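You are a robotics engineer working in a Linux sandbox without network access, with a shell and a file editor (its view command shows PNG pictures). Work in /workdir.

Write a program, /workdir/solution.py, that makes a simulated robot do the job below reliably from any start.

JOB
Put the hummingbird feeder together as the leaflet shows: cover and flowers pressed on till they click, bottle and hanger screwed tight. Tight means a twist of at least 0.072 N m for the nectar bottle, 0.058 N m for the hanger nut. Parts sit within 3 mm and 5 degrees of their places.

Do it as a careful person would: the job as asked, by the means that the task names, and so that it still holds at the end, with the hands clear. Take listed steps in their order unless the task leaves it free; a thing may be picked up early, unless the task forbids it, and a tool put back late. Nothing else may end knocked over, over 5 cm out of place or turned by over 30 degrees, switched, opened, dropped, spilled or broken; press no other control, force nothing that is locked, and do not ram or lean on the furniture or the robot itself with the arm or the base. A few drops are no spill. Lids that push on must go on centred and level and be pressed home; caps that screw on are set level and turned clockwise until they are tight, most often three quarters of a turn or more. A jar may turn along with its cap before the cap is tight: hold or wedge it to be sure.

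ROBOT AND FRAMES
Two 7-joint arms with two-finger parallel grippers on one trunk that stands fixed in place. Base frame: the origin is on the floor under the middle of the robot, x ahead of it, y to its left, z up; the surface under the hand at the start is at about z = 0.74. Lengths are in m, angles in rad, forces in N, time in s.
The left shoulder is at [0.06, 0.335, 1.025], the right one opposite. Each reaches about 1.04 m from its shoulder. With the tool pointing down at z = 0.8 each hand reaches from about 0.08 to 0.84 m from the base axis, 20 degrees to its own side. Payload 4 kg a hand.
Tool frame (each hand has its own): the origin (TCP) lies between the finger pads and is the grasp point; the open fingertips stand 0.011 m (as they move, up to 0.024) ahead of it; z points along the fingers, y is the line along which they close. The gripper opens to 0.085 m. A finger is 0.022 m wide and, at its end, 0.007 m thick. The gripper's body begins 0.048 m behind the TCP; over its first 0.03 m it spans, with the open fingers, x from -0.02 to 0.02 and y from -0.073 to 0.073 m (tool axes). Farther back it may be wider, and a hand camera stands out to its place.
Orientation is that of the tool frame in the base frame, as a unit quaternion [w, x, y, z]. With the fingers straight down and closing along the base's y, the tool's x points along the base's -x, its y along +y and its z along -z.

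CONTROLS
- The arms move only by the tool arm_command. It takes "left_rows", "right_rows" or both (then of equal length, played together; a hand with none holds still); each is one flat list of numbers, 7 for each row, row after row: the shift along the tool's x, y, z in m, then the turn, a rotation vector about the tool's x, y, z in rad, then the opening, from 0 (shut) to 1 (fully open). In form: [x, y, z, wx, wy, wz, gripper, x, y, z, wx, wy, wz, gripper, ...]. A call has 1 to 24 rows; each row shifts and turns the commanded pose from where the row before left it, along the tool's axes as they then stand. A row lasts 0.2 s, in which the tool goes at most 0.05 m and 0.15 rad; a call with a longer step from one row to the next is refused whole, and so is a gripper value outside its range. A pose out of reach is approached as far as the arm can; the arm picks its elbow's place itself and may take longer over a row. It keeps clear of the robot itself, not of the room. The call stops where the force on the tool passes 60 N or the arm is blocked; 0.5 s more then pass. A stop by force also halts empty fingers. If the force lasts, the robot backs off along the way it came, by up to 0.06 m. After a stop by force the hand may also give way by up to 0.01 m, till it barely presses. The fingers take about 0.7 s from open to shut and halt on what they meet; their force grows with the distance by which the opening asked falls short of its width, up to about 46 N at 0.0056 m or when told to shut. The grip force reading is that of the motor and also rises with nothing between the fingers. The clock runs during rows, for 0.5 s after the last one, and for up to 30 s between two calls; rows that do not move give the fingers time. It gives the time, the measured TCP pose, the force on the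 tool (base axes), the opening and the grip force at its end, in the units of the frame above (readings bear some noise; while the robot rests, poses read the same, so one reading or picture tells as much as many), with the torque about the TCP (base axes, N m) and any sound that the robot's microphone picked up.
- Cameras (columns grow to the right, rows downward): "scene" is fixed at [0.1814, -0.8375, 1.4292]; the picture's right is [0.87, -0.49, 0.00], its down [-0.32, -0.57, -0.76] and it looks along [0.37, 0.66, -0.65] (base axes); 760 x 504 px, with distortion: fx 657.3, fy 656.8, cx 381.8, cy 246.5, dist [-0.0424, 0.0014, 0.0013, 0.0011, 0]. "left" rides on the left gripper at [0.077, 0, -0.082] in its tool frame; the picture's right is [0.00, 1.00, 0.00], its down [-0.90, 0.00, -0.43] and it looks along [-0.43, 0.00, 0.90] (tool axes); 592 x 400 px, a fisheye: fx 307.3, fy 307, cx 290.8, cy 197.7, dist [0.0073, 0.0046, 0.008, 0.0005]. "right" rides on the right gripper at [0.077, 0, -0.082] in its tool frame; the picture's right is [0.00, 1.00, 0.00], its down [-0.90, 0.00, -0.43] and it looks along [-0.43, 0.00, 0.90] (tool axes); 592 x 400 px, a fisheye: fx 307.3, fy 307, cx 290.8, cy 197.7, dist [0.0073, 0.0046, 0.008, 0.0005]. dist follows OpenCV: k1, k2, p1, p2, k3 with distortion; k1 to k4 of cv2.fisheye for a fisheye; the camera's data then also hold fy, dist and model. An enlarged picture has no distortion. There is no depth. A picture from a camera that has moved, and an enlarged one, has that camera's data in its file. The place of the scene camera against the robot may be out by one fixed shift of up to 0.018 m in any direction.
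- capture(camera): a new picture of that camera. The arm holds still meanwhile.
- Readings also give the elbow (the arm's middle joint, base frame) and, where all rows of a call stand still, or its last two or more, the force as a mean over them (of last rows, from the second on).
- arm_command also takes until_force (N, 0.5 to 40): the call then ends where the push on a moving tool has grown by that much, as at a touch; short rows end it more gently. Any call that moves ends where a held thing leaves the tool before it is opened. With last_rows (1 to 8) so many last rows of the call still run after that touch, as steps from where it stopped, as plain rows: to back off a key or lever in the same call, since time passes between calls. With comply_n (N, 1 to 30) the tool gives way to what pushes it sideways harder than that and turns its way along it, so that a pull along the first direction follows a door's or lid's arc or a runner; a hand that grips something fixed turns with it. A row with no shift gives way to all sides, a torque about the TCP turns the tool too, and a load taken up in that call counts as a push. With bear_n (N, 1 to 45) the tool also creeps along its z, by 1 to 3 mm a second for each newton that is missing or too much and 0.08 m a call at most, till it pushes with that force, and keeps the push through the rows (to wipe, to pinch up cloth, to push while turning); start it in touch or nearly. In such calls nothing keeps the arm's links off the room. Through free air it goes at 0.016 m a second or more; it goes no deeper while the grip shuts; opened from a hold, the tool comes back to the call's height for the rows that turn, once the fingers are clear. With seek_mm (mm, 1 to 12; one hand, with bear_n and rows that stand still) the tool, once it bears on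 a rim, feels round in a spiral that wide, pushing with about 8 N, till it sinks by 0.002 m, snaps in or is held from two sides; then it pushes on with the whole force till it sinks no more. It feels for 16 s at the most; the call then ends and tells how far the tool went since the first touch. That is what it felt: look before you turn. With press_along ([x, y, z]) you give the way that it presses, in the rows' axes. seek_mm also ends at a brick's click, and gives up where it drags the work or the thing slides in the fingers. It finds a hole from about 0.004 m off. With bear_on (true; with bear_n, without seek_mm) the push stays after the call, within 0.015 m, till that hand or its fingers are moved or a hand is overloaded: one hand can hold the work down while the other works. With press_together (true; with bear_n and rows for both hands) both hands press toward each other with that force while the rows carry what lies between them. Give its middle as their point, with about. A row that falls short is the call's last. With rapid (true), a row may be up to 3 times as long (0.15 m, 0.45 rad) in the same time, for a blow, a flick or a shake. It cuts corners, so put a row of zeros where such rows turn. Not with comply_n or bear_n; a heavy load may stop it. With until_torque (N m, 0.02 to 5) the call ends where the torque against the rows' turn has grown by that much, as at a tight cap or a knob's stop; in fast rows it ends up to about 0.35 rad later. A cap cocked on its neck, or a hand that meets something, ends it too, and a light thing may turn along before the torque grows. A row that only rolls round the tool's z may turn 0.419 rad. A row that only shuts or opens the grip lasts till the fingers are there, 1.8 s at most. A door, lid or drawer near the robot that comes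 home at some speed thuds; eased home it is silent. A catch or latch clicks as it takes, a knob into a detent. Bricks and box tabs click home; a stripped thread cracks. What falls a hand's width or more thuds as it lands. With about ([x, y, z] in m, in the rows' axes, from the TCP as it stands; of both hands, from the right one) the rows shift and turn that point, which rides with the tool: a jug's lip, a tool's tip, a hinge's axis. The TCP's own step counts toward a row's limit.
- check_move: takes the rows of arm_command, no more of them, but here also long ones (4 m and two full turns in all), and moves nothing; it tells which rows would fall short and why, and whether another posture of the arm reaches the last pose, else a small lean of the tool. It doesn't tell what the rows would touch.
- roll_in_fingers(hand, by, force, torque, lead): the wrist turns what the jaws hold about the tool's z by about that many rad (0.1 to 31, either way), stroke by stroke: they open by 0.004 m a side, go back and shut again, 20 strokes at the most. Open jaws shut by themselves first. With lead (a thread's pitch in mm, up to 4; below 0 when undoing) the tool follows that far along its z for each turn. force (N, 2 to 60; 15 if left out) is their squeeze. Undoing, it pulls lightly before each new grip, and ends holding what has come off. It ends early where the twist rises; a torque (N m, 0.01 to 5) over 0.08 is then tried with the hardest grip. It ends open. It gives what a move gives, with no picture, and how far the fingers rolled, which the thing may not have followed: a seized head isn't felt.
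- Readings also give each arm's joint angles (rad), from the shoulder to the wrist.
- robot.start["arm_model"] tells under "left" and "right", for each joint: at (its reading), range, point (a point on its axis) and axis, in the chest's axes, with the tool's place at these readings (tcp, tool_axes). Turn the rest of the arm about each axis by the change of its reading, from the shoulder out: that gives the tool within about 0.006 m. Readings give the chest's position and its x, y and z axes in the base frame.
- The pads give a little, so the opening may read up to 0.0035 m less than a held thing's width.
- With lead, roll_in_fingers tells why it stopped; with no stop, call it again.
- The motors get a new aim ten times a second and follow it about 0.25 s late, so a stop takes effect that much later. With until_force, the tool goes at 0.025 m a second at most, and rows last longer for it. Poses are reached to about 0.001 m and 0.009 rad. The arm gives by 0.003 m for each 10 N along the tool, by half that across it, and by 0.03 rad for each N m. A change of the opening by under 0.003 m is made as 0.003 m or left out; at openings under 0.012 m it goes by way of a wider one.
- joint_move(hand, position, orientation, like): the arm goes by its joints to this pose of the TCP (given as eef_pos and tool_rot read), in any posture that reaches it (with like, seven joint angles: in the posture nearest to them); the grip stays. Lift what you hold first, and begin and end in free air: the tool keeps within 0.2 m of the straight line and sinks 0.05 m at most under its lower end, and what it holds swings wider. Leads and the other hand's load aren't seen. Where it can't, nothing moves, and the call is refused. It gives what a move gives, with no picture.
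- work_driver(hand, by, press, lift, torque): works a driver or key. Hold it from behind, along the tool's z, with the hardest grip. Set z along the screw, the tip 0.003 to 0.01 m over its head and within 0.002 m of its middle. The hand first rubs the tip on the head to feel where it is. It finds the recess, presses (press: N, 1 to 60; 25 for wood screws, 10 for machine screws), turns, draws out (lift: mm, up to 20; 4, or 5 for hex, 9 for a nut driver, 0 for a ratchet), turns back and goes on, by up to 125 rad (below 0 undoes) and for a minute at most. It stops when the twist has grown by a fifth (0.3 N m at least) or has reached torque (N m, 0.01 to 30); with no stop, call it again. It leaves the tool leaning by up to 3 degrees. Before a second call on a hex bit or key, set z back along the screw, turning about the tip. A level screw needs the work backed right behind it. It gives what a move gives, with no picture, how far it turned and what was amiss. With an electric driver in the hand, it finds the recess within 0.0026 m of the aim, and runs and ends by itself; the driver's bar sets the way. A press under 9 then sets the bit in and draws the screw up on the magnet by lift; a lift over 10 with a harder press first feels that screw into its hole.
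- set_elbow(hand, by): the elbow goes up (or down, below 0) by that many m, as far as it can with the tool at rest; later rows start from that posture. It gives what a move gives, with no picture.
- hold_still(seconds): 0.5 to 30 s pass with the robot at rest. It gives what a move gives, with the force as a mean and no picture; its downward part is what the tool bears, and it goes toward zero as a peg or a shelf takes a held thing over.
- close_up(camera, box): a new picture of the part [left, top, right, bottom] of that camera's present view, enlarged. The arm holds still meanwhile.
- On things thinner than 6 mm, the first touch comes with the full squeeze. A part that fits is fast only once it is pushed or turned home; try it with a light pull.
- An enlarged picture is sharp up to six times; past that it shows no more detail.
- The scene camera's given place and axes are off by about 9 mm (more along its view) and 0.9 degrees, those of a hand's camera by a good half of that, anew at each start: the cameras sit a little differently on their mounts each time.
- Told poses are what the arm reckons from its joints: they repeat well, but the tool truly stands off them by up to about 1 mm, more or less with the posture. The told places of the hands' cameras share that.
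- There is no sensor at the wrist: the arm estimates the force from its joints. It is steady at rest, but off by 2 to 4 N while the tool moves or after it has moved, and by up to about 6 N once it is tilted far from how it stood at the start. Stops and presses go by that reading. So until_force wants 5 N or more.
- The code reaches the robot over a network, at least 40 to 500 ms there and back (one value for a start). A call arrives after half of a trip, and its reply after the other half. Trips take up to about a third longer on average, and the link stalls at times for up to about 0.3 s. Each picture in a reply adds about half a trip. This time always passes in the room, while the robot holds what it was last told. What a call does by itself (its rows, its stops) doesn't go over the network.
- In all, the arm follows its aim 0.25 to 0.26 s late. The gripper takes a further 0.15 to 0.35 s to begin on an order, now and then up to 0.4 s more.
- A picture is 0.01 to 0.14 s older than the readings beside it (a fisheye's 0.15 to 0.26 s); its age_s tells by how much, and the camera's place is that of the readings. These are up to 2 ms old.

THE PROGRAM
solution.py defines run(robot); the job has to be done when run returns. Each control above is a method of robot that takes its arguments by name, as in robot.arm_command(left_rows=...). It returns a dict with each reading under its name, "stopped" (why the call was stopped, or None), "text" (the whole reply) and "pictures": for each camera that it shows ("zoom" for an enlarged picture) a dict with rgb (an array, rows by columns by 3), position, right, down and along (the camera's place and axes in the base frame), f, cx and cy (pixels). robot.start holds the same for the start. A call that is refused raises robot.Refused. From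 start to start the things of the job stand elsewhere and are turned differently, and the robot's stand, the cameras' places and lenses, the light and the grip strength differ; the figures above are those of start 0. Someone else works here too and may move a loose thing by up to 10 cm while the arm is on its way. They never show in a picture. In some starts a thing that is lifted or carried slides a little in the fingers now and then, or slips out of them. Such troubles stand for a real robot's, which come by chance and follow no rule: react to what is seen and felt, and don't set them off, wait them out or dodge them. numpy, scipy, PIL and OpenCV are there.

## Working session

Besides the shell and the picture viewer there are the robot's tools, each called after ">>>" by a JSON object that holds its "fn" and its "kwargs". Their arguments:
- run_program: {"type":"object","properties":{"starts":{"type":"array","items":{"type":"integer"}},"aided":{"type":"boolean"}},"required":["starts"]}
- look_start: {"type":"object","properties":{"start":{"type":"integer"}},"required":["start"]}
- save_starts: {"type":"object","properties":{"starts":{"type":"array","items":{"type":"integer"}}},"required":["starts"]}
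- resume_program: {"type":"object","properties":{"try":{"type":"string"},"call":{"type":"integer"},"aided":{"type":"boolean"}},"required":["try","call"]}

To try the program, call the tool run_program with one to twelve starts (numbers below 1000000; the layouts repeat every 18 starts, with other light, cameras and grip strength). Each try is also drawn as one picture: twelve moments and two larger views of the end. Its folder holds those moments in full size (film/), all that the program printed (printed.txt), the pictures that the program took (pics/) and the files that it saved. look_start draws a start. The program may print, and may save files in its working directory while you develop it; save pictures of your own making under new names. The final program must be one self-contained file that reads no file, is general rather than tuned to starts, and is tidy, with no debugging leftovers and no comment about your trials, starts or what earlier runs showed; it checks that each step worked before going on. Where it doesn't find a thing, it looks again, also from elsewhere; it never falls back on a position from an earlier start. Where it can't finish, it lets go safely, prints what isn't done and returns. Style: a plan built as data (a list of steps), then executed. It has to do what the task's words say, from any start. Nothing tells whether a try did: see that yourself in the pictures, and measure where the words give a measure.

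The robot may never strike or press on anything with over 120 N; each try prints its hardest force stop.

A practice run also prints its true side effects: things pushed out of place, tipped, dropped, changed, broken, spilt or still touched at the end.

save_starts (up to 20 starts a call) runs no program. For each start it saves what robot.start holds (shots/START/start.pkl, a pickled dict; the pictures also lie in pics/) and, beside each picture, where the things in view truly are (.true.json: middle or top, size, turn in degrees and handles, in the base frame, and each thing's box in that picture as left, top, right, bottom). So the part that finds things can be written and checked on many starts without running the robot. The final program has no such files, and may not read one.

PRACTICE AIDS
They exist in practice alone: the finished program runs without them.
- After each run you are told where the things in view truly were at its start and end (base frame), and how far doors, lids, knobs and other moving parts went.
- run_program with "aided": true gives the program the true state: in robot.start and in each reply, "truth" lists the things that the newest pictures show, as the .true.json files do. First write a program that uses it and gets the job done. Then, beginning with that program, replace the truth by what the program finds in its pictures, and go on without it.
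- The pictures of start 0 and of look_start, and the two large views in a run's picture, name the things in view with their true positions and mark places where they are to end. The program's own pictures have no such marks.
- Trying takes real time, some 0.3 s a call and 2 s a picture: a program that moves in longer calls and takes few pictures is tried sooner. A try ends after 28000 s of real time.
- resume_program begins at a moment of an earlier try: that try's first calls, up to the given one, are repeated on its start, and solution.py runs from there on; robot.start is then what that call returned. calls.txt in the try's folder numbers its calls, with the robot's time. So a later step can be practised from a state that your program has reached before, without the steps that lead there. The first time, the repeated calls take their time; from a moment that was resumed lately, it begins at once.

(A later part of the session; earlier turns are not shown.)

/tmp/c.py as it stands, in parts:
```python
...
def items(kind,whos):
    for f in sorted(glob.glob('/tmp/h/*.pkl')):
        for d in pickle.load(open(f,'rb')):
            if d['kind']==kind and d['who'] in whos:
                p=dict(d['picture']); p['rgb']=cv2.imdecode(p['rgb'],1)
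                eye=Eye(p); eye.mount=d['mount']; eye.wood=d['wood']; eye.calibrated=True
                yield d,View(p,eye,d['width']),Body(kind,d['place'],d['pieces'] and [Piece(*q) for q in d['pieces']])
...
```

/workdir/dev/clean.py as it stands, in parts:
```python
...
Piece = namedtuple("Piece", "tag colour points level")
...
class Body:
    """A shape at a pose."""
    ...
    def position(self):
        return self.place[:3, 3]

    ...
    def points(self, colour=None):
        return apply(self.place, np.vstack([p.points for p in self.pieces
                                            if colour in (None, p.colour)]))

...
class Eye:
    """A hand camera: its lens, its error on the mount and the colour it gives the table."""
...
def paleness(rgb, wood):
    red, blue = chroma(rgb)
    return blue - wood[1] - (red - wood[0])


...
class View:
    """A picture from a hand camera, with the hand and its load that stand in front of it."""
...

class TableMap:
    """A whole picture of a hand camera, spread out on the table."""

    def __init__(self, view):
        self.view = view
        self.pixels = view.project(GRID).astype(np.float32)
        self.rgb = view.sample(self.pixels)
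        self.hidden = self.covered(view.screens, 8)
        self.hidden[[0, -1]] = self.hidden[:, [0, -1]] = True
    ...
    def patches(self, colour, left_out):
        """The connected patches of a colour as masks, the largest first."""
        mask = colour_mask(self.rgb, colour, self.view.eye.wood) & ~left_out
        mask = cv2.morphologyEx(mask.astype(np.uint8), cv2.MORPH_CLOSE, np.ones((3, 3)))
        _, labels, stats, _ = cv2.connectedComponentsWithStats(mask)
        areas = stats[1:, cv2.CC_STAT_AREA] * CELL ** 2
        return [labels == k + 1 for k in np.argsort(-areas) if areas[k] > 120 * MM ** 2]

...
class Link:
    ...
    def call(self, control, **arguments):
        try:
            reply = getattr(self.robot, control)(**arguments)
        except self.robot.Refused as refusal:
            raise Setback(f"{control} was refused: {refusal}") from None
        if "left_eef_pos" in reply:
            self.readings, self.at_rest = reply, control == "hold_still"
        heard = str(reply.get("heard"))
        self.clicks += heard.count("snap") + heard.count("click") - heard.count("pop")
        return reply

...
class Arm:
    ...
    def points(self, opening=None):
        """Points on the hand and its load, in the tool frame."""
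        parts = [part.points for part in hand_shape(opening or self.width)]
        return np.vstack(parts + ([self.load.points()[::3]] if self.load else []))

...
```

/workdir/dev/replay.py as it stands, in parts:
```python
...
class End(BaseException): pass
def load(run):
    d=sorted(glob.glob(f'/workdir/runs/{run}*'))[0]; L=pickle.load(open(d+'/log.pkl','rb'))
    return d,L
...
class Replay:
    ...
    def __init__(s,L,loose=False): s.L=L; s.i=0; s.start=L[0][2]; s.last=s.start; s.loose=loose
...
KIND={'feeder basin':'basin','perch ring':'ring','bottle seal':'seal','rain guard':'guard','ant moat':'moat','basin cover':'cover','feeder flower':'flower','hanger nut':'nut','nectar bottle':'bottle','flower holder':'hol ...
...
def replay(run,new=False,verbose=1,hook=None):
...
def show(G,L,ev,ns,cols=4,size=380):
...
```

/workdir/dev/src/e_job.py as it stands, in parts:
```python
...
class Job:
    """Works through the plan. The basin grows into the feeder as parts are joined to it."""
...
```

View /workdir/runs/036_start16/film.png

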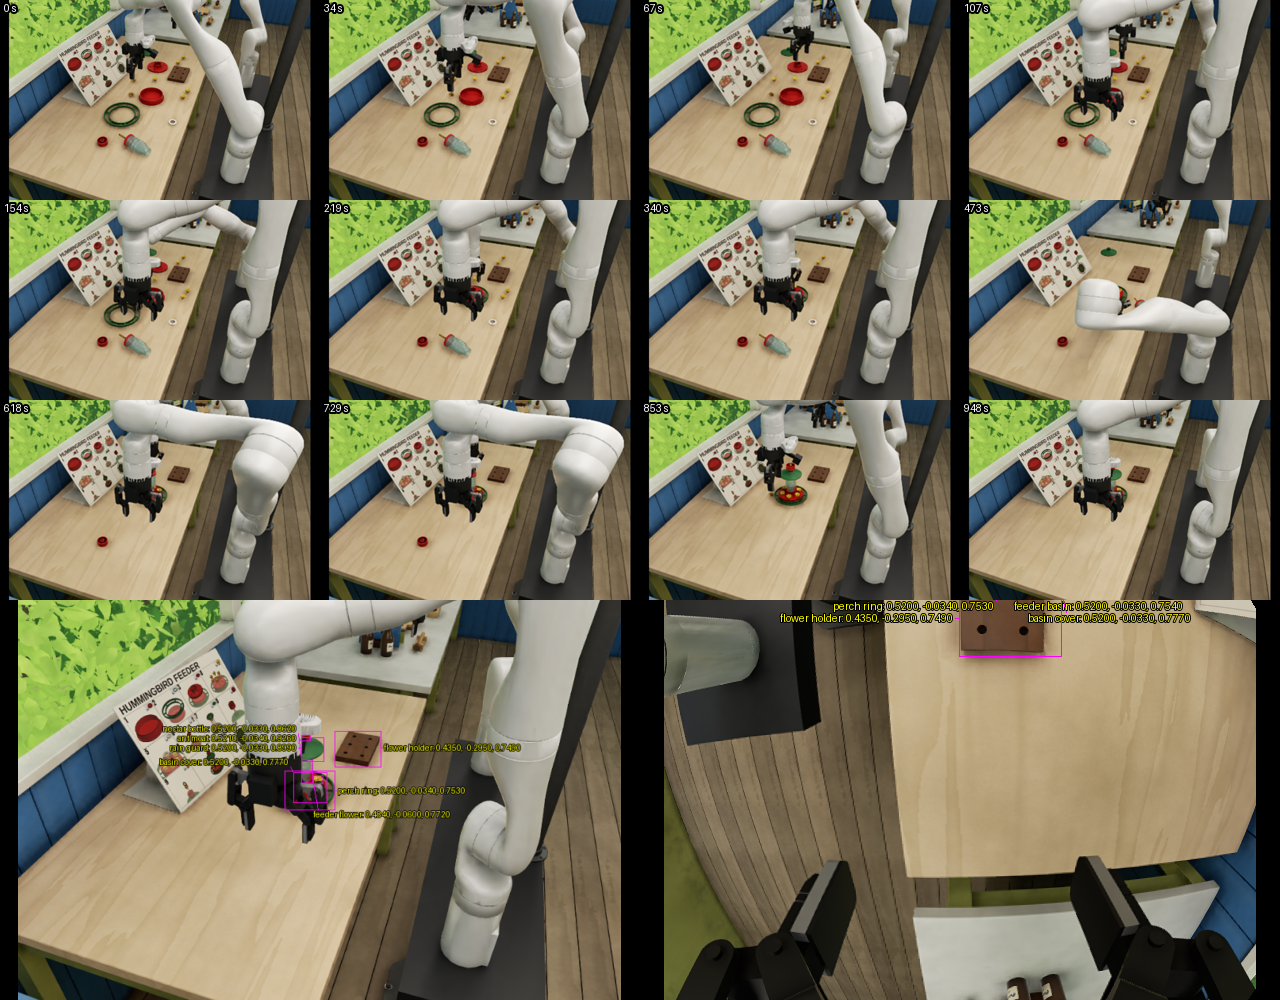

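View /workdir/runs/036_start15/film.png

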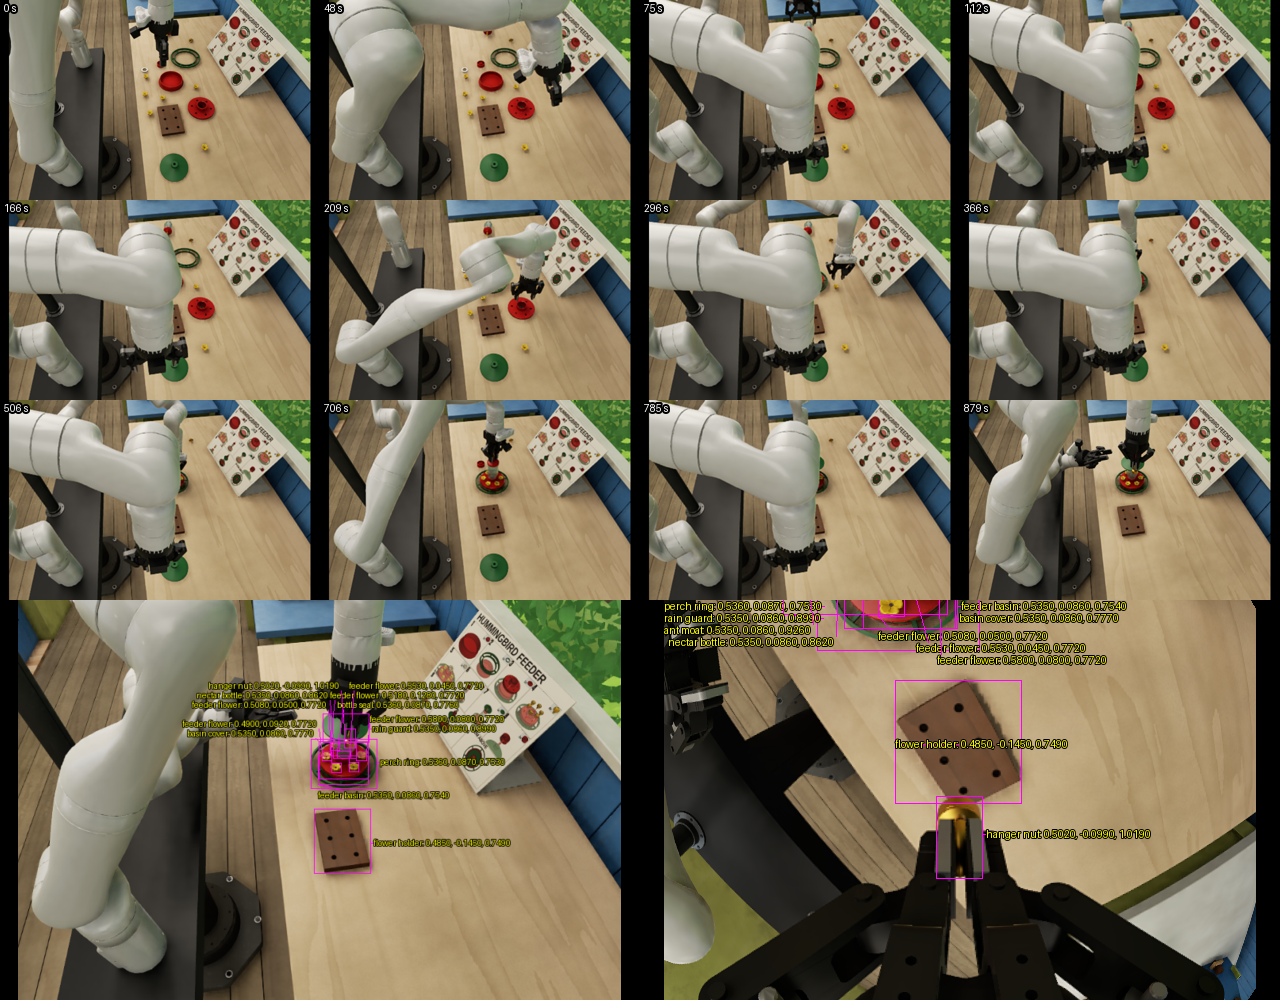

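```bash
cd /workdir; cat dev/wrap.py; cat dev/inject.py; ls dev; head -5 runs/036_start15/calls.txt; sed -n 430,436p runs/036_start15/calls.txt | cut -c1-150
```

```text
# DEV WRAPPER
import pickle as _pk, traceback as _tb
_run=run
class _Rec:
    def __init__(s,robot):
        s.r=robot; s.Refused=robot.Refused; s.start=robot.start
        s.log=[('start',{},robot.start)]; s.n=0
    def __getattr__(s,name):
        def f(**kw):
            try: r=getattr(s.r,name)(**kw)
            except s.Refused as e:
                s.log.append((name,kw,str(e))); raise
            s.n+=1
            q=dict(r); q['pictures']={c:{k:(cv2.imencode('.png',v)[1] if k=='rgb' else v) for k,v in p.items()} for c,p in r.get('pictures',{}).items()}
            s.log.append((name,kw,q)); return r
        return f
def run(robot):
    rec=_Rec(robot)
    try: _run(rec)
    except Exception: print(_tb.format_exc()[-900:])
    print('calls',rec.n,'time',[r['time_s'] for n,k,r in rec.log if isinstance(r,dict) and 'time_s' in r][-1])
    _pk.dump(rec.log,open('log.pkl','wb'))

# DEV: drops the load in mid carry
import sys as _sys
_rng=np.random.default_rng(); _move=Arm.move; _left=dict(DROPS)
def _mv(self,*poses,**kw):
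    f=_sys._getframe(1)
    if self.load and f.f_code.co_name=='approach' and f.f_back.f_code.co_name in WHERE and _left.get(self.load.kind,0)>0 and _rng.random()<CHANCE:
        rows=self.rows(poses,0.048,0.145); k=int(len(rows)*_rng.uniform(*SPAN)); _left[self.load.kind]-=1
        rows=rows[:k+2]
        for r in rows[max(0,k-1):]: r[6]=min(1,(self.grip.opening*MM)/FULL_OPENING)
        while rows: self.send('arm_command',rows[:24]); rows=rows[24:]
        kind=self.load.kind; self.aim=self.tool; self.load=None; self.opening=self.grip.opening*MM
        self.link.call('hold_still',seconds=2)
        raise Setback('INJECTED drop at %s'%np.round(self.tool[:3,3],2))
    return _move(self,*poses,**kw)
Arm.move=_mv
base0.py
build.sh
cal0.py
clean.py
ed.py
h3.py
harvest.py
hough.py
hough2.py
inject.py
lay.py
mont.py
off.py
replay.py
scat.py
shapefit.py
showlog.py
src
strokes.py
v0.py
wrap.py
1 13.6 s joint_move
2 18.2 s joint_move
3 22.8 s arm_command
4 24.5 s hold_still
5 25.0 s capture
430 856.5 s arm_command
431 858.3 s arm_command
432 860.0 s arm_command
433 861.6 s arm_command
434 863.6 s arm_command
435 864.8 s arm_command
436 867.0 s arm_command
```

```bash
cd /workdir; cat > /tmp/a.py <<'E'
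exec(open('/workdir/dev/replay.py').read().split("if __name__")[0])
for s in range(18):
    T=[]
    for f in glob.glob(f'/workdir/shots/{s}/pics/*.true.json')+glob.glob(f'/workdir/shots/{s}/*.true.json'):
        j=json.load(open(f)); T+= j if isinstance(j,list) else j.get('things',[])
    D={}
    for t in T:
        c=t.get('centre') or t.get('top')
        D[(t['name'],round(c[0],2),round(c[1],2))]=(t['name'],np.array(c))
    b=[c for n,c in D.values() if n=='feeder basin']
    if not b: print(s,'no basin'); continue
    near=sorted((round(np.linalg.norm((c-b[0])[:2])*1000),KIND.get(n,n)) for n,c in D.values() if n!='feeder basin')
    print(s,b[0][:2],[x for x in near if x[0]<175])
E
python /tmp/a.py
```

```text
0 [ 0.565 -0.093] [(116, 'flower'), (127, 'flower'), (161, 'flower')]
1 [ 0.662 -0.068] [(141, 'flower')]
2 [ 0.541 -0.005] [(121, 'flower'), (128, 'flower'), (138, 'moat'), (153, 'flower'), (172, 'flower')]
3 [0.556 0.079] [(116, 'flower'), (125, 'flower'), (171, 'flower')]
4 [ 0.544 -0.09 ] [(123, 'flower'), (134, 'flower'), (149, 'flower'), (171, 'flower')]
5 [ 0.422 -0.031] [(152, 'flower'), (165, 'holder'), (167, 'flower'), (173, 'seal')]
6 [0.549 0.013] [(141, 'flower')]
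7 [ 0.567 -0.029] [(149, 'flower'), (161, 'flower')]
8 [ 0.665 -0.059] [(171, 'cover'), (173, 'flower')]
9 [ 0.605 -0.114] [(143, 'flower')]
10 [0.609 0.031] [(136, 'flower'), (160, 'flower')]
11 [0.52  0.093] [(157, 'nut'), (172, 'flower')]
12 [ 0.54  -0.145] [(156, 'flower'), (173, 'flower')]
13 [ 0.581 -0.017] [(119, 'flower'), (125, 'flower'), (140, 'moat'), (161, 'nut')]
14 [ 0.569 -0.101] [(116, 'seal'), (128, 'flower'), (149, 'moat'), (162, 'flower')]
15 [0.533 0.092] [(127, 'flower'), (135, 'flower'), (137, 'flower'), (146, 'moat'), (163, 'flower'), (172, 'seal')]
16 [ 0.515 -0.028] [(111, 'nut'), (166, 'flower'), (167, 'flower')]
17 [ 0.444 -0.076] [(107, 'flower'), (121, 'flower'), (138, 'seal')]
```

```bash
cd /workdir; cat > dev/state.py <<'E'
"""python dev/state.py RUN STEPS_LEFT -> /tmp/state.py, prints the call to resume from"""
exec(open('/workdir/dev/replay.py').read().split("if __name__")[0])
import base64,zlib
run,left=sys.argv[1],int(sys.argv[2])
def hook(G,rp):
    J=G['Job']
    def wrapm(name):
        f=getattr(J,name)
        def g(self,step):
            if len(self.steps)<=left:
                b=self.bench
                S=dict(left=left,area=b.area,things=[(t.kind,t.place,None if t.pieces is G['SHAPES'].get(t.kind) else [tuple(p) for p in t.pieces]) for t in b.things],
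                       eyes={a.name:({k:v for k,v in a.eye.lens.items() if k!='rgb'},a.eye.lens['rgb'].shape,a.eye.mount,a.eye.wood) for a in b.arms})
                pickle.dump(S,open('/tmp/state.pkl','wb'))
                blob=base64.b64encode(zlib.compress(pickle.dumps(S))).decode()
                open('/tmp/state.py','w').write('''
import base64 as _b,zlib as _z,pickle as _p
_S=_p.loads(_z.decompress(_b.b64decode("%s")))
_ji=Job.__init__
def _init(self,robot):
    robot.start=dict(robot.start); robot.start['pictures']={n:dict(e[0],rgb=np.zeros(e[1],np.uint8)) for n,e in _S['eyes'].items()}
    _ji(self,robot); b=self.bench; self.steps=self.steps[-_S['left']:]; b.area=_S['area']
    b.things=[Body(k,p,q and [Piece(*x) for x in q]) for k,p,q in _S['things']]
    for a in b.arms: a.eye.mount,a.eye.wood,a.eye.calibrated=*_S['eyes'][a.name][2:],True; a.opening=a.width
Job.__init__=_init
'''%blob)
                i=rp.i
                while 'left_eef_pos' not in rp_L[i][2]: i-=1
                raise End(f'resume at call {i} (now {rp.i})')
            return f(self,step)
        setattr(J,name,g)
    global rp_L; rp_L=rp.L
    for n in ('site','rest','snap','tamp','screw'): wrapm(n)
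replay(run,verbose=0,hook=hook)
E
time python dev/state.py 036_start15 1; cp /tmp/state.py /tmp/state15.py; cp /tmp/state.pkl /tmp/state15.pkl; time python dev/state.py 036_start16 1; cp /tmp/state.py /tmp/state16.py; cp /tmp/state.pkl /tmp/state16.pkl; ls -la /tmp/state1*
```

```text
resume at call 411 (now 412)
>>> [302] bottle: the part slipped out of the fingers
resume at call 455 (now 456)
-rw-r--r-- 1 agent agent 345120 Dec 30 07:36 /tmp/state15.pkl
-rw-r--r-- 1 agent agent 143628 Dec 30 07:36 /tmp/state15.py
-rw-r--r-- 1 agent agent 450617 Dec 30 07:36 /tmp/state16.pkl
-rw-r--r-- 1 agent agent 151004 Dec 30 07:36 /tmp/state16.py
real	0m25.588s
user	0m25.464s
sys	0m0.332s

real	0m28.638s
user	0m28.561s
sys	0m0.376s
```

```bash
cd /workdir; cat runs/036_start14/printed.txt runs/036_start7/printed.txt; cat > /tmp/a.py <<'E'
exec(open('/workdir/dev/replay.py').read().split("if __name__")[0])
import traceback
def hook(G,rp):
    S=G['Setback']
    def init(s,*a):
        Exception.__init__(s,*a)
        print('   raise',rp.i,a,[f.name for f in traceback.extract_stack()[-7:-1]])
    S.__init__=init
G,L,ev=replay('036_start14',verbose=0,hook=hook)
E
python /tmp/a.py
```

```text
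bottle: the bottle is no longer where it was
bottle: no free way within reach
The feeder is together.
calls 743 time 1172.6
guard: the part slipped out of the fingers
nut: the feeder is no longer where it was
The feeder is together.
calls 721 time 964.1
   raise 310 ('the bottle is no longer where it was',) ['run', 'work', 'screw', 'bring', 'pick', 'locate']
>>> [310] bottle: the bottle is no longer where it was
   raise 424 ('no free way within reach',) ['run', 'work', 'take_stock', 'search', 'look_from', 'approach']
>>> [424] bottle: no free way within reach
>>> [743] The feeder is together.
```

```bash
cd /workdir; cat > /tmp/a.py <<'E'
exec(open('/workdir/dev/replay.py').read().split("if __name__")[0])
def hook(G,rp):
    B=G['Bench']; s0=B.search; e0=B.examine
    def search(self,kind,spot,reach,hints=()):
        print('search',rp.i,kind,spot,reach); r=s0(self,kind,spot,reach,hints); print('  ->',r and r.position); return r
    def examine(self,arm,patch,kinds):
        r=e0(self,arm,patch,kinds)
        if 300<rp.i<480: print('examine',rp.i,arm.name,G['GRID'][patch].mean(axis=0)[:2],kinds,r and (r[0].kind,r[0].position))
        return r
    B.search=search;B.examine=examine
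G,L,ev=replay('036_start14',verbose=0,hook=hook)
for i in (300,310,325,420,440,460,480):
    for j in range(i,i+10):
        T=[(t['centre'],t['tilt']) for t in L[j][2].get('truth') or [] if KIND.get(t['name'])=='bottle']
        if T: print(j,T); break
E
python /tmp/a.py
```

```text
>>> [310] bottle: the bottle is no longer where it was
examine 323 left [ 0.8566 -0.0283] ['bottle', 'moat'] None
examine 324 left [ 0.8833 -0.2064] ['bottle', 'moat'] None
examine 325 left [ 0.9229 -0.0641] ['bottle', 'moat'] None
examine 326 left [ 0.8847 -0.2077] ['guard'] None
examine 327 left [ 0.9041 -0.054 ] ['guard'] None
examine 328 left [ 0.8626 -0.0317] ['holder'] None
examine 329 left [0.8467 0.1062] ['holder'] None
examine 330 left [ 0.8833 -0.2066] ['holder'] None
examine 331 left [ 0.9147 -0.2356] ['holder'] None
examine 332 left [ 0.9251 -0.0656] ['holder'] None
examine 333 left [ 0.8551 -0.1756] ['holder'] None
examine 334 left [ 0.8818 -0.209 ] ['nut'] None
examine 338 right [ 0.8631 -0.0018] ['bottle', 'moat'] None
examine 339 right [ 0.892  -0.1563] ['bottle', 'moat'] None
examine 340 right [ 0.8936 -0.1559] ['guard'] None
examine 341 right [0.9131 0.0233] ['guard'] None
examine 342 right [ 0.8965 -0.1561] ['holder'] None
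examine 343 right [0.8694 0.0017] ['holder'] None
examine 344 right [ 0.8914 -0.1564] ['holder'] None
examine 345 right [0.852  0.1253] ['holder'] None
examine 346 right [0.9335 0.0336] ['holder'] None
examine 350 left [ 0.4389 -0.0251] ['bottle', 'moat'] ('moat', array([ 0.4392, -0.0235,  0.7399]))
examine 351 left [0.5228 0.371 ] ['bottle'] None
examine 352 left [0.5164 0.349 ] ['holder'] None
examine 353 left [0.3921 0.0875] ['nut'] ('nut', array([0.4062, 0.089 , 0.7543]))
examine 357 right [ 0.9056 -0.1539] ['bottle'] None
examine 358 right [ 0.527  -0.5365] ['guard'] ('guard', array([ 0.5304, -0.5407,  0.74  ]))
examine 359 right [ 0.4864 -0.3461] ['holder'] ('holder', array([ 0.4861, -0.3445,  0.74  ]))
examine 364 left [0.5199 0.3836] ['bottle'] None
examine 365 left [ 0.8633 -0.0209] ['bottle'] None
examine 366 left [ 0.9327 -0.0322] ['bottle'] None
examine 371 right [ 0.866  -0.0111] ['bottle'] None
examine 372 right [ 0.8964 -0.1731] ['bottle'] None
examine 373 right [ 0.9388 -0.0012] ['bottle'] None
examine 378 left [0.5021 0.3672] ['bottle'] None
examine 387 left [0.5183 0.3843] ['bottle'] None
examine 396 left [ 0.8576 -0.0219] ['bottle'] None
examine 397 left [0.9694 0.137 ] ['bottle'] None
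examine 398 left [ 0.8812 -0.1925] ['bottle'] None
examine 399 left [ 0.9168 -0.0361] ['bottle'] None
examine 404 right [ 0.8617 -0.0096] ['bottle'] None
examine 405 right [ 0.8864 -0.1728] ['bottle'] None
examine 406 right [0.9727 0.2024] ['bottle'] None
examine 407 right [0.9218 0.0021] ['bottle'] None
search 407 bottle [ 0.5759 -0.1091  0.78  ] 0.075
  -> None
search 415 bottle [0.5228 0.371  0.75  ] 0.04
  -> None
search 424 bottle [ 0.8566 -0.0283  0.75  ] 0.04
>>> [424] bottle: no free way within reach
examine 437 left [ 0.857  -0.0279] ['bottle', 'moat'] None
examine 438 left [ 0.8835 -0.2058] ['bottle', 'moat'] None
examine 439 left [ 0.9232 -0.0639] ['bottle', 'moat'] None
examine 440 left [ 0.885  -0.2078] ['guard'] None
examine 441 left [ 0.9049 -0.0541] ['guard'] None
examine 442 left [ 0.8633 -0.0321] ['holder'] None
examine 443 left [ 0.8834 -0.2062] ['holder'] None
examine 444 left [0.8463 0.1064] ['holder'] None
examine 445 left [ 0.9164 -0.236 ] ['holder'] None
examine 446 left [ 0.9251 -0.0653] ['holder'] None
examine 447 left [ 0.8548 -0.1769] ['holder'] None
examine 448 left [ 0.8825 -0.2055] ['nut'] None
examine 452 right [ 0.863  -0.0014] ['bottle', 'moat'] None
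examine 453 right [ 0.8919 -0.1558] ['bottle', 'moat'] None
examine 454 right [0.9876 0.2543] ['bottle', 'moat'] None
examine 455 right [ 0.8936 -0.1557] ['guard'] None
examine 456 right [0.9131 0.0239] ['guard'] None
examine 457 right [0.8692 0.0015] ['holder'] None
examine 458 right [ 0.896  -0.1555] ['holder'] None
examine 459 right [ 0.891  -0.1561] ['holder'] None
examine 460 right [0.8522 0.1255] ['holder'] None
examine 461 right [0.9331 0.0339] ['holder'] None
examine 465 left [ 0.4385 -0.0247] ['bottle', 'moat'] ('moat', array([ 0.439 , -0.0232,  0.7399]))
examine 466 left [0.5221 0.3708] ['bottle'] None
examine 467 left [0.5184 0.3495] ['holder'] None
examine 468 left [0.3921 0.0881] ['nut'] ('nut', array([0.4059, 0.0892, 0.7543]))
examine 472 right [ 0.9049 -0.1545] ['bottle'] None
examine 473 right [ 0.5267 -0.5366] ['guard'] ('guard', array([ 0.5301, -0.5407,  0.74  ]))
examine 474 right [ 0.4858 -0.346 ] ['holder'] ('holder', array([ 0.4859, -0.3446,  0.74  ]))
examine 479 left [0.5196 0.383 ] ['bottle'] None
search 522 bottle [ 0.5758 -0.1093  0.78  ] 0.075
  -> None
search 530 bottle [0.5221 0.3708 0.75  ] 0.04
  -> [0.6057 0.4215 0.7644]
>>> [743] The feeder is together.
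300 [([0.515, 0.333, 0.769], 89)]
310 [([0.537, 0.378, 0.769], 89)]
325 [([0.537, 0.378, 0.769], 89)]
420 [([0.537, 0.378, 0.769], 89)]
440 [([0.537, 0.378, 0.769], 89)]
460 [([0.537, 0.378, 0.769], 89)]
480 [([0.537, 0.378, 0.769], 89)]
```

```bash
cd /workdir; cat > /tmp/a.py <<'E'
exec(open('/workdir/dev/replay.py').read().split("if __name__")[0])
def hook(G,rp):
    T=G['TableMap']; l0=T.leaflet
    def leaflet(self):
        r=l0(self)
        if rp.i<360:
            p=self.patches('paper',self.hidden); print('leaflet',rp.i,r and r.position,[round(x.sum()*4e-6,4) for x in p[:3]])
        return r
    T.leaflet=leaflet
G,L,ev=replay('036_start14',verbose=0,hook=hook)
for e in ev:
    if e['kind']=='bottle' and (e['n'] in (351,364,378,387,466,479,310) or e['n']<40): print(e['line'])
show(G,L,[e for e in ev if e['kind']=='bottle'],[322,310,351,364,378,387],3,450)
E
python /tmp/a.py
```

```text
leaflet 5 None [np.float64(0.0004), np.float64(0.0004), np.float64(0.0004)]
leaflet 20 None [np.float64(0.0041), np.float64(0.0005), np.float64(0.0002)]
leaflet 34 None [np.float64(0.0045), np.float64(0.0012), np.float64(0.0002)]
leaflet 42 None [np.float64(0.0004)]
>>> [310] bottle: the bottle is no longer where it was
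leaflet 322 None [np.float64(0.0022), np.float64(0.0006), np.float64(0.0004)]
leaflet 337 None [np.float64(0.002), np.float64(0.0004), np.float64(0.0002)]
leaflet 349 None [np.float64(0.0034), np.float64(0.0013), np.float64(0.0003)]
leaflet 356 None [np.float64(0.0027), np.float64(0.002), np.float64(0.0005)]
>>> [424] bottle: no free way within reach
>>> [743] The feeder is together.
37 examine bottle [0.459 0.394 0.763] tilt 89.5 moved [ 6.3  2.3 -4.9] fit 315/190 err [ 1.   2.  -5.3] tilt 89
37 take_stock bottle [0.456 0.391 0.768] tilt 89.6 moved [3.9 1.2 0.1] fit 300/203 err [-1.8 -0.4 -0.4] tilt 89
310 locate bottle [0.593 0.428 0.768] tilt 89.5 moved [ 0.4 -3.6 -0. ] fit 88/377 err [  0.7 -10.6  -0.4] tilt 89
310 locate bottle [0.459 0.394 0.763] tilt 89.5 moved [0. 0. 0.] fit 0/548 err [-21.  -43.   -5.3] tilt 89
310 locate bottle [0.459 0.394 0.763] tilt 89.5 moved [0. 0. 0.] fit 0/548 err [-21.  -43.   -5.3] tilt 89
351 examine bottle [0.608 0.417 0.768] tilt 89.3 moved [ 1.9 -3.5 -0.3] fit 263/272 err [-1.5 -0.1 -0.4] tilt 89
364 examine bottle [0.607 0.421 0.768] tilt 89.3 moved [ 1.8  0.2 -0.3] fit 308/238 err [-1.   2.3 -0.4] tilt 89
378 examine bottle [0.608 0.419 0.768] tilt 89.6 moved [ 0.3 -2.4  0.1] fit 278/232 err [-1.3  1.5 -0.4] tilt 89
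387 examine bottle [0.607 0.421 0.768] tilt 89.3 moved [ 0.5 -1.3 -0.2] fit 338/347 err [-0.9  2.  -0.4] tilt 89
466 examine bottle [0.608 0.416 0.768] tilt 89.3 moved [ 2.4 -3.5 -0.3] fit 293/250 err [-1.8 -0.2 -0.4] tilt 89
479 examine bottle [0.607 0.421 0.768] tilt 89.3 moved [ 0.   1.6 -0.3] fit 297/247 err [-1.2  2.2 -0.4] tilt 89
```

View /tmp/m.png

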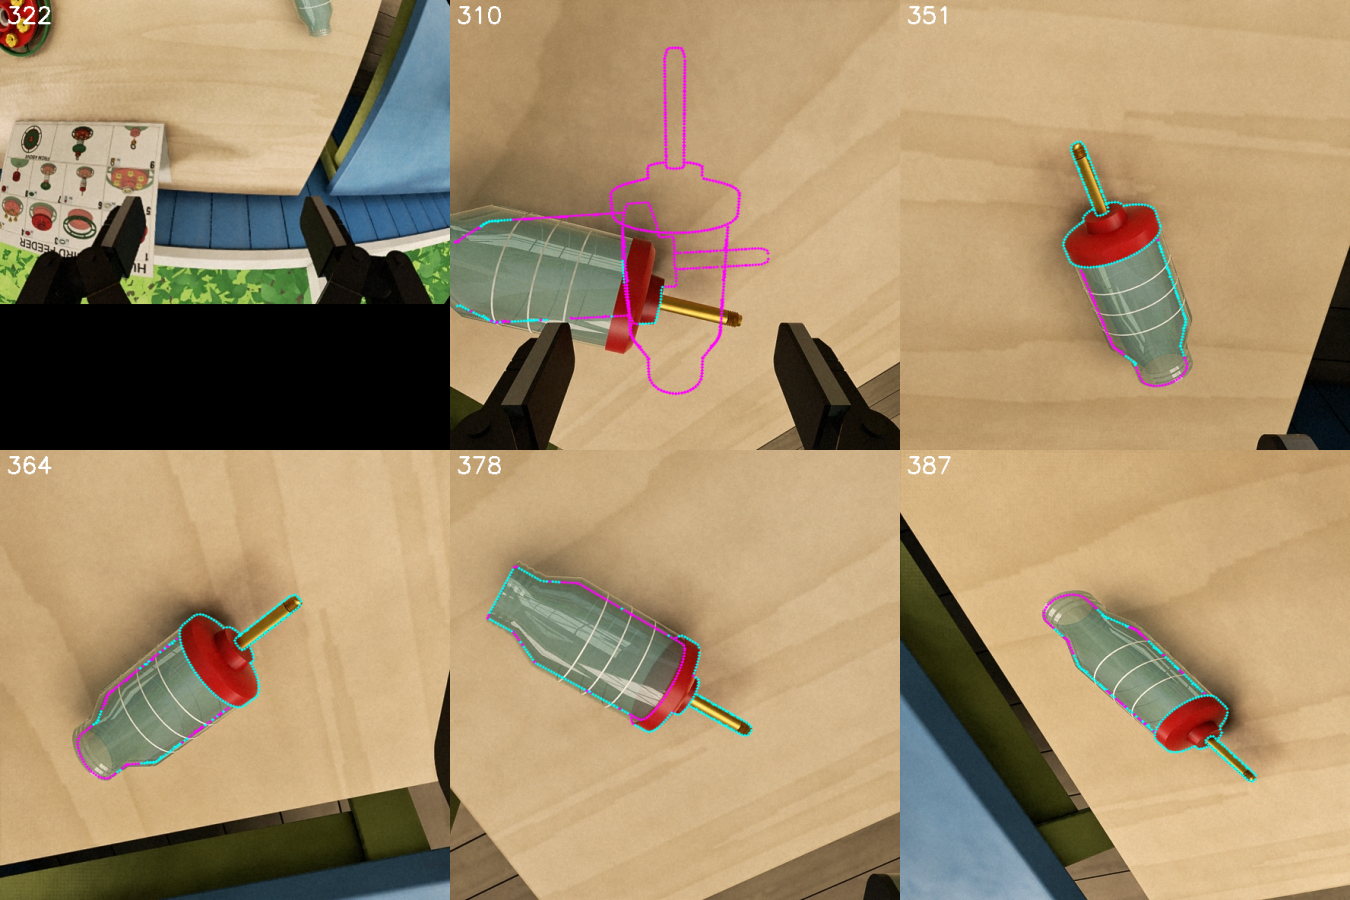

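```bash
cd /workdir; cat dev/harvest.py; cat /tmp/c.py; ls /tmp/h | tr '\n' ' '; ls runs | tr '\n' ' '
```

```text
"""harvest.py run kind: keeps the pictures in which that kind was aligned"""
exec(open('/workdir/dev/replay.py').read().split("if __name__")[0])
import os,io,contextlib
os.makedirs('/tmp/h',exist_ok=True)
for run in sys.argv[1:]:
    with contextlib.redirect_stdout(io.StringIO()): G,L,ev=replay(run,verbose=0)
    out={}
    for e in ev:
        v=e['views'][0]; key=(e['n'],e['who'],e['kind'],e['tags'] is None)
        if key in out or len(e['views'])>1: continue
        b=e['body']
        out[key]=dict(run=run,n=e['n'],who=e['who'],kind=e['kind'],mount=v.eye.mount,wood=v.eye.wood,place=b.place,pieces=[tuple(p) for p in b.pieces] if b.pieces is not G['SHAPES'][b.kind] else None,slack=e['slack'],pivot=e['pivot'],tags=e['tags'],hand=L[e['n']][1].get('camera'),truth=L[e['n']][2].get('truth'),picture=list(L[e['n']][2]['pictures'].values())[0],width=[r for n,k,r in L[:e['n']+1] if isinstance(r,dict) and 'left_gripper_width' in r][-1][L[e['n']][1]['camera']+'_gripper_width'])
    pickle.dump(list(out.values()),open(f'/tmp/h/{run}.pkl','wb'))
exec(open('/workdir/dev/replay.py').read().split("if __name__")[0])
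G=code('',True); globals().update({k:v for k,v in G.items() if k[0]!='_' and k not in('load','code','calls','show')})
def items(kind,whos):
    for f in sorted(glob.glob('/tmp/h/*.pkl')):
        for d in pickle.load(open(f,'rb')):
            if d['kind']==kind and d['who'] in whos:
                p=dict(d['picture']); p['rgb']=cv2.imdecode(p['rgb'],1)
                eye=Eye(p); eye.mount=d['mount']; eye.wood=d['wood']; eye.calibrated=True
                yield d,View(p,eye,d['width']),Body(kind,d['place'],d['pieces'] and [Piece(*q) for q in d['pieces']])
def err(d,b):
    T=[t for t in d['truth'] or [] if KIND.get(t['name'])==b.kind]; c=apply(b.place,np.array([0,0,CZ[b.kind]/1000]))
    return np.round((c-min(T,key=lambda t:norm(t['centre']-c))['centre'])*1e3,1) if T else None
034_start9.pkl 035_start11.pkl 035_start12.pkl 035_start13.pkl 035_start7.pkl 002_start0 003_start0 004_start0 005_start0 006_start0 007_start0 008_start0 009_start0 010_start2 011_start0 012_start0 013_start0 014_start0 015_start0 016_start0 017_start1 017_start10 017_start3 017_start5 017_start6 017_start8 018_start0 019_start0 019_start2 020_start0 020_start2 021_start0 021_start2 022_start0 022_start2 023_start2 023_start3 024_start2 025_start2 026_start2 027_start0 027_start1 027_start3 027_start4 028_start1 028_start10 028_start5 028_start6 029_start1 029_start10 029_start5 029_start6 030_start8 031_start8 032_start8 033_start1 034_start1 034_start3 034_start4 034_start8 034_start9 035_start11 035_start12 035_start13 035_start7 035_start8 036_start14 036_start15 036_start16 036_start17 036_start7 
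```

```bash
cd /workdir; cat > dev/harvest2.py <<'E'
"""keeps the first whole pictures of each hand and the pictures with the bottle, without replay"""
exec(open('/workdir/dev/replay.py').read().split("if __name__")[0])
import os; os.makedirs('/tmp/w',exist_ok=True)
for run in sys.argv[1:]:
    d,L=load(run); out=[]
    for n,(name,k,r) in enumerate(L):
        if name=='capture' and len(out)<4 and k['camera']!='scene':
            w=[q for _,_,q in L[:n+1] if isinstance(q,dict) and 'left_gripper_width' in q][-1][k['camera']+'_gripper_width']
            out.append(dict(run=run,n=n,hand=k['camera'],picture=r['pictures'][k['camera']],truth=r.get('truth'),width=w))
    pickle.dump(out,open(f'/tmp/w/{run}.pkl','wb'))
E
python dev/harvest2.py 027_start0 026_start2 028_start1 028_start10 028_start5 028_start6 034_start3 034_start4 034_start8 034_start9 035_start11 035_start12 035_start13 035_start7 036_start14 036_start15 036_start16 036_start17
for r in 036_start14 036_start15 036_start16 036_start17 035_start8 034_start1 034_start3 034_start4 029_start5 029_start6 029_start10; do python dev/harvest.py $r; done; ls /tmp/h /tmp/w
```

```text
/tmp/h:
029_start10.pkl
029_start5.pkl
029_start6.pkl
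034_start1.pkl
034_start3.pkl
034_start4.pkl
034_start9.pkl
035_start11.pkl
035_start12.pkl
035_start13.pkl
035_start7.pkl
035_start8.pkl
036_start14.pkl
036_start15.pkl
036_start16.pkl
036_start17.pkl

/tmp/w:
026_start2.pkl
027_start0.pkl
028_start1.pkl
028_start10.pkl
028_start5.pkl
028_start6.pkl
034_start3.pkl
034_start4.pkl
034_start8.pkl
034_start9.pkl
035_start11.pkl
035_start12.pkl
035_start13.pkl
035_start7.pkl
036_start14.pkl
036_start15.pkl
036_start16.pkl
036_start17.pkl
```

```bash
cd /workdir; cat > /tmp/a.py <<'E'
exec(open('/tmp/c.py').read())
ims=[]
for f in sorted(glob.glob('/tmp/w/*.pkl')):
    D=pickle.load(open(f,'rb')); eyes={}; s=D[0]['run']+' '
    for d in D:
        p=dict(d['picture']); p['rgb']=cv2.imdecode(p['rgb'],1)
        eye=eyes.setdefault(d['hand'],Eye(p)); ch=TableMap(View(p,eye,d['width']))
        lf=ch.leaflet(); s+=f"| {d['hand'][0]} "+(f"{lf.position[0]:.2f},{lf.position[1]:.2f},w{lf.points()[:,1].max()-lf.points()[:,1].min():.2f} " if lf else '--               ')
        if d is D[0]:
            pale=paleness(ch.rgb,eye.wood); im=np.clip(128+400*pale,0,255).astype(np.uint8); im[ch.hidden]=0
            ims.append(cv2.applyColorMap(im,cv2.COLORMAP_TURBO)[::-1,::-1,::-1].copy()); cv2.putText(ims[-1],d['run'],(5,25),0,1,(255,255,255),2)
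    print(s,np.round(eyes['left'].wood,2))
M=np.vstack([np.hstack(ims[i:i+3]) for i in range(0,18,3)]); cv2.imwrite('/tmp/m.png',cv2.resize(M,None,fx=.6,fy=.6,interpolation=cv2.INTER_AREA)[...,::-1])
E
python /tmp/a.py
```

```text
026_start2 | l --               | r --               | l --               | r --                [  0.16  -0.23 148.08]
027_start0 | l 0.72,-0.23,w0.30 | r 0.73,-0.36,w0.42 | l 0.72,-0.32,w0.39 | r 0.72,-0.35,w0.17  [  0.16  -0.28 155.15]
028_start1 | l 0.88,-0.27,w0.34 | r 0.86,-0.35,w0.44 | l --               | r 0.88,-0.35,w0.24  [  0.15  -0.27 134.46]
028_start10 | l 0.84,-0.13,w0.45 | r 0.84,-0.11,w0.42 | l 0.83,0.14,w0.16 | r 0.82,0.04,w0.27  [  0.14  -0.26 167.49]
028_start5 | l 0.77,-0.23,w0.42 | r 0.77,-0.24,w0.43 | l 0.77,-0.23,w0.24 | r 0.75,-0.02,w0.21  [  0.12  -0.23 155.27]
028_start6 | l 0.84,-0.26,w0.44 | r 0.84,-0.26,w0.45 | l --               | r --                [  0.16  -0.28 163.95]
034_start3 | l 0.83,-0.16,w0.41 | r 0.83,-0.17,w0.41 | l --               | r --                [  0.16  -0.31 162.63]
034_start4 | l 0.83,-0.30,w0.30 | r 0.82,-0.39,w0.42 | l --               | r 0.83,-0.39,w0.24  [  0.11  -0.25 146.26]
034_start8 | l 0.87,-0.15,w0.38 | r 0.86,-0.19,w0.42 | l --               | r --                [  0.15  -0.33 165.43]
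034_start9 | l --               | r 0.75,-0.37,w0.32 | l --               | r --                [  0.1   -0.25 169.16]
035_start11 | l --               | r --               | l --               | r --                [  0.11  -0.27 190.09]
035_start12 | l --               | r --               | l --               | r --                [  0.03  -0.17 151.28]
035_start13 | l --               | r --               | l --               | r --                [  0.13  -0.19 184.04]
035_start7 | l 0.88,0.11,w0.47 | r 0.77,-0.66,w0.40 | l 0.87,0.14,w0.42 | r 0.78,-0.51,w0.24  [  0.13  -0.3  144.18]
036_start14 | l --               | r --               | l --               | r --                [  0.12  -0.22 194.31]
036_start15 | l 0.86,-0.07,w0.44 | r 0.83,-0.07,w0.40 | l 0.83,0.15,w0.22 | r 0.82,0.05,w0.30  [  0.2   -0.3  162.01]
036_start16 | l 0.75,-0.19,w0.35 | r 0.73,-0.27,w0.44 | l 0.76,-0.29,w0.24 | r --                [  0.1   -0.22 162.46]
036_start17 | l 0.80,-0.27,w0.36 | r 0.79,-0.34,w0.43 | l 0.79,-0.32,w0.31 | r 0.79,-0.34,w0.20  [  0.12  -0.28 176.84]
```

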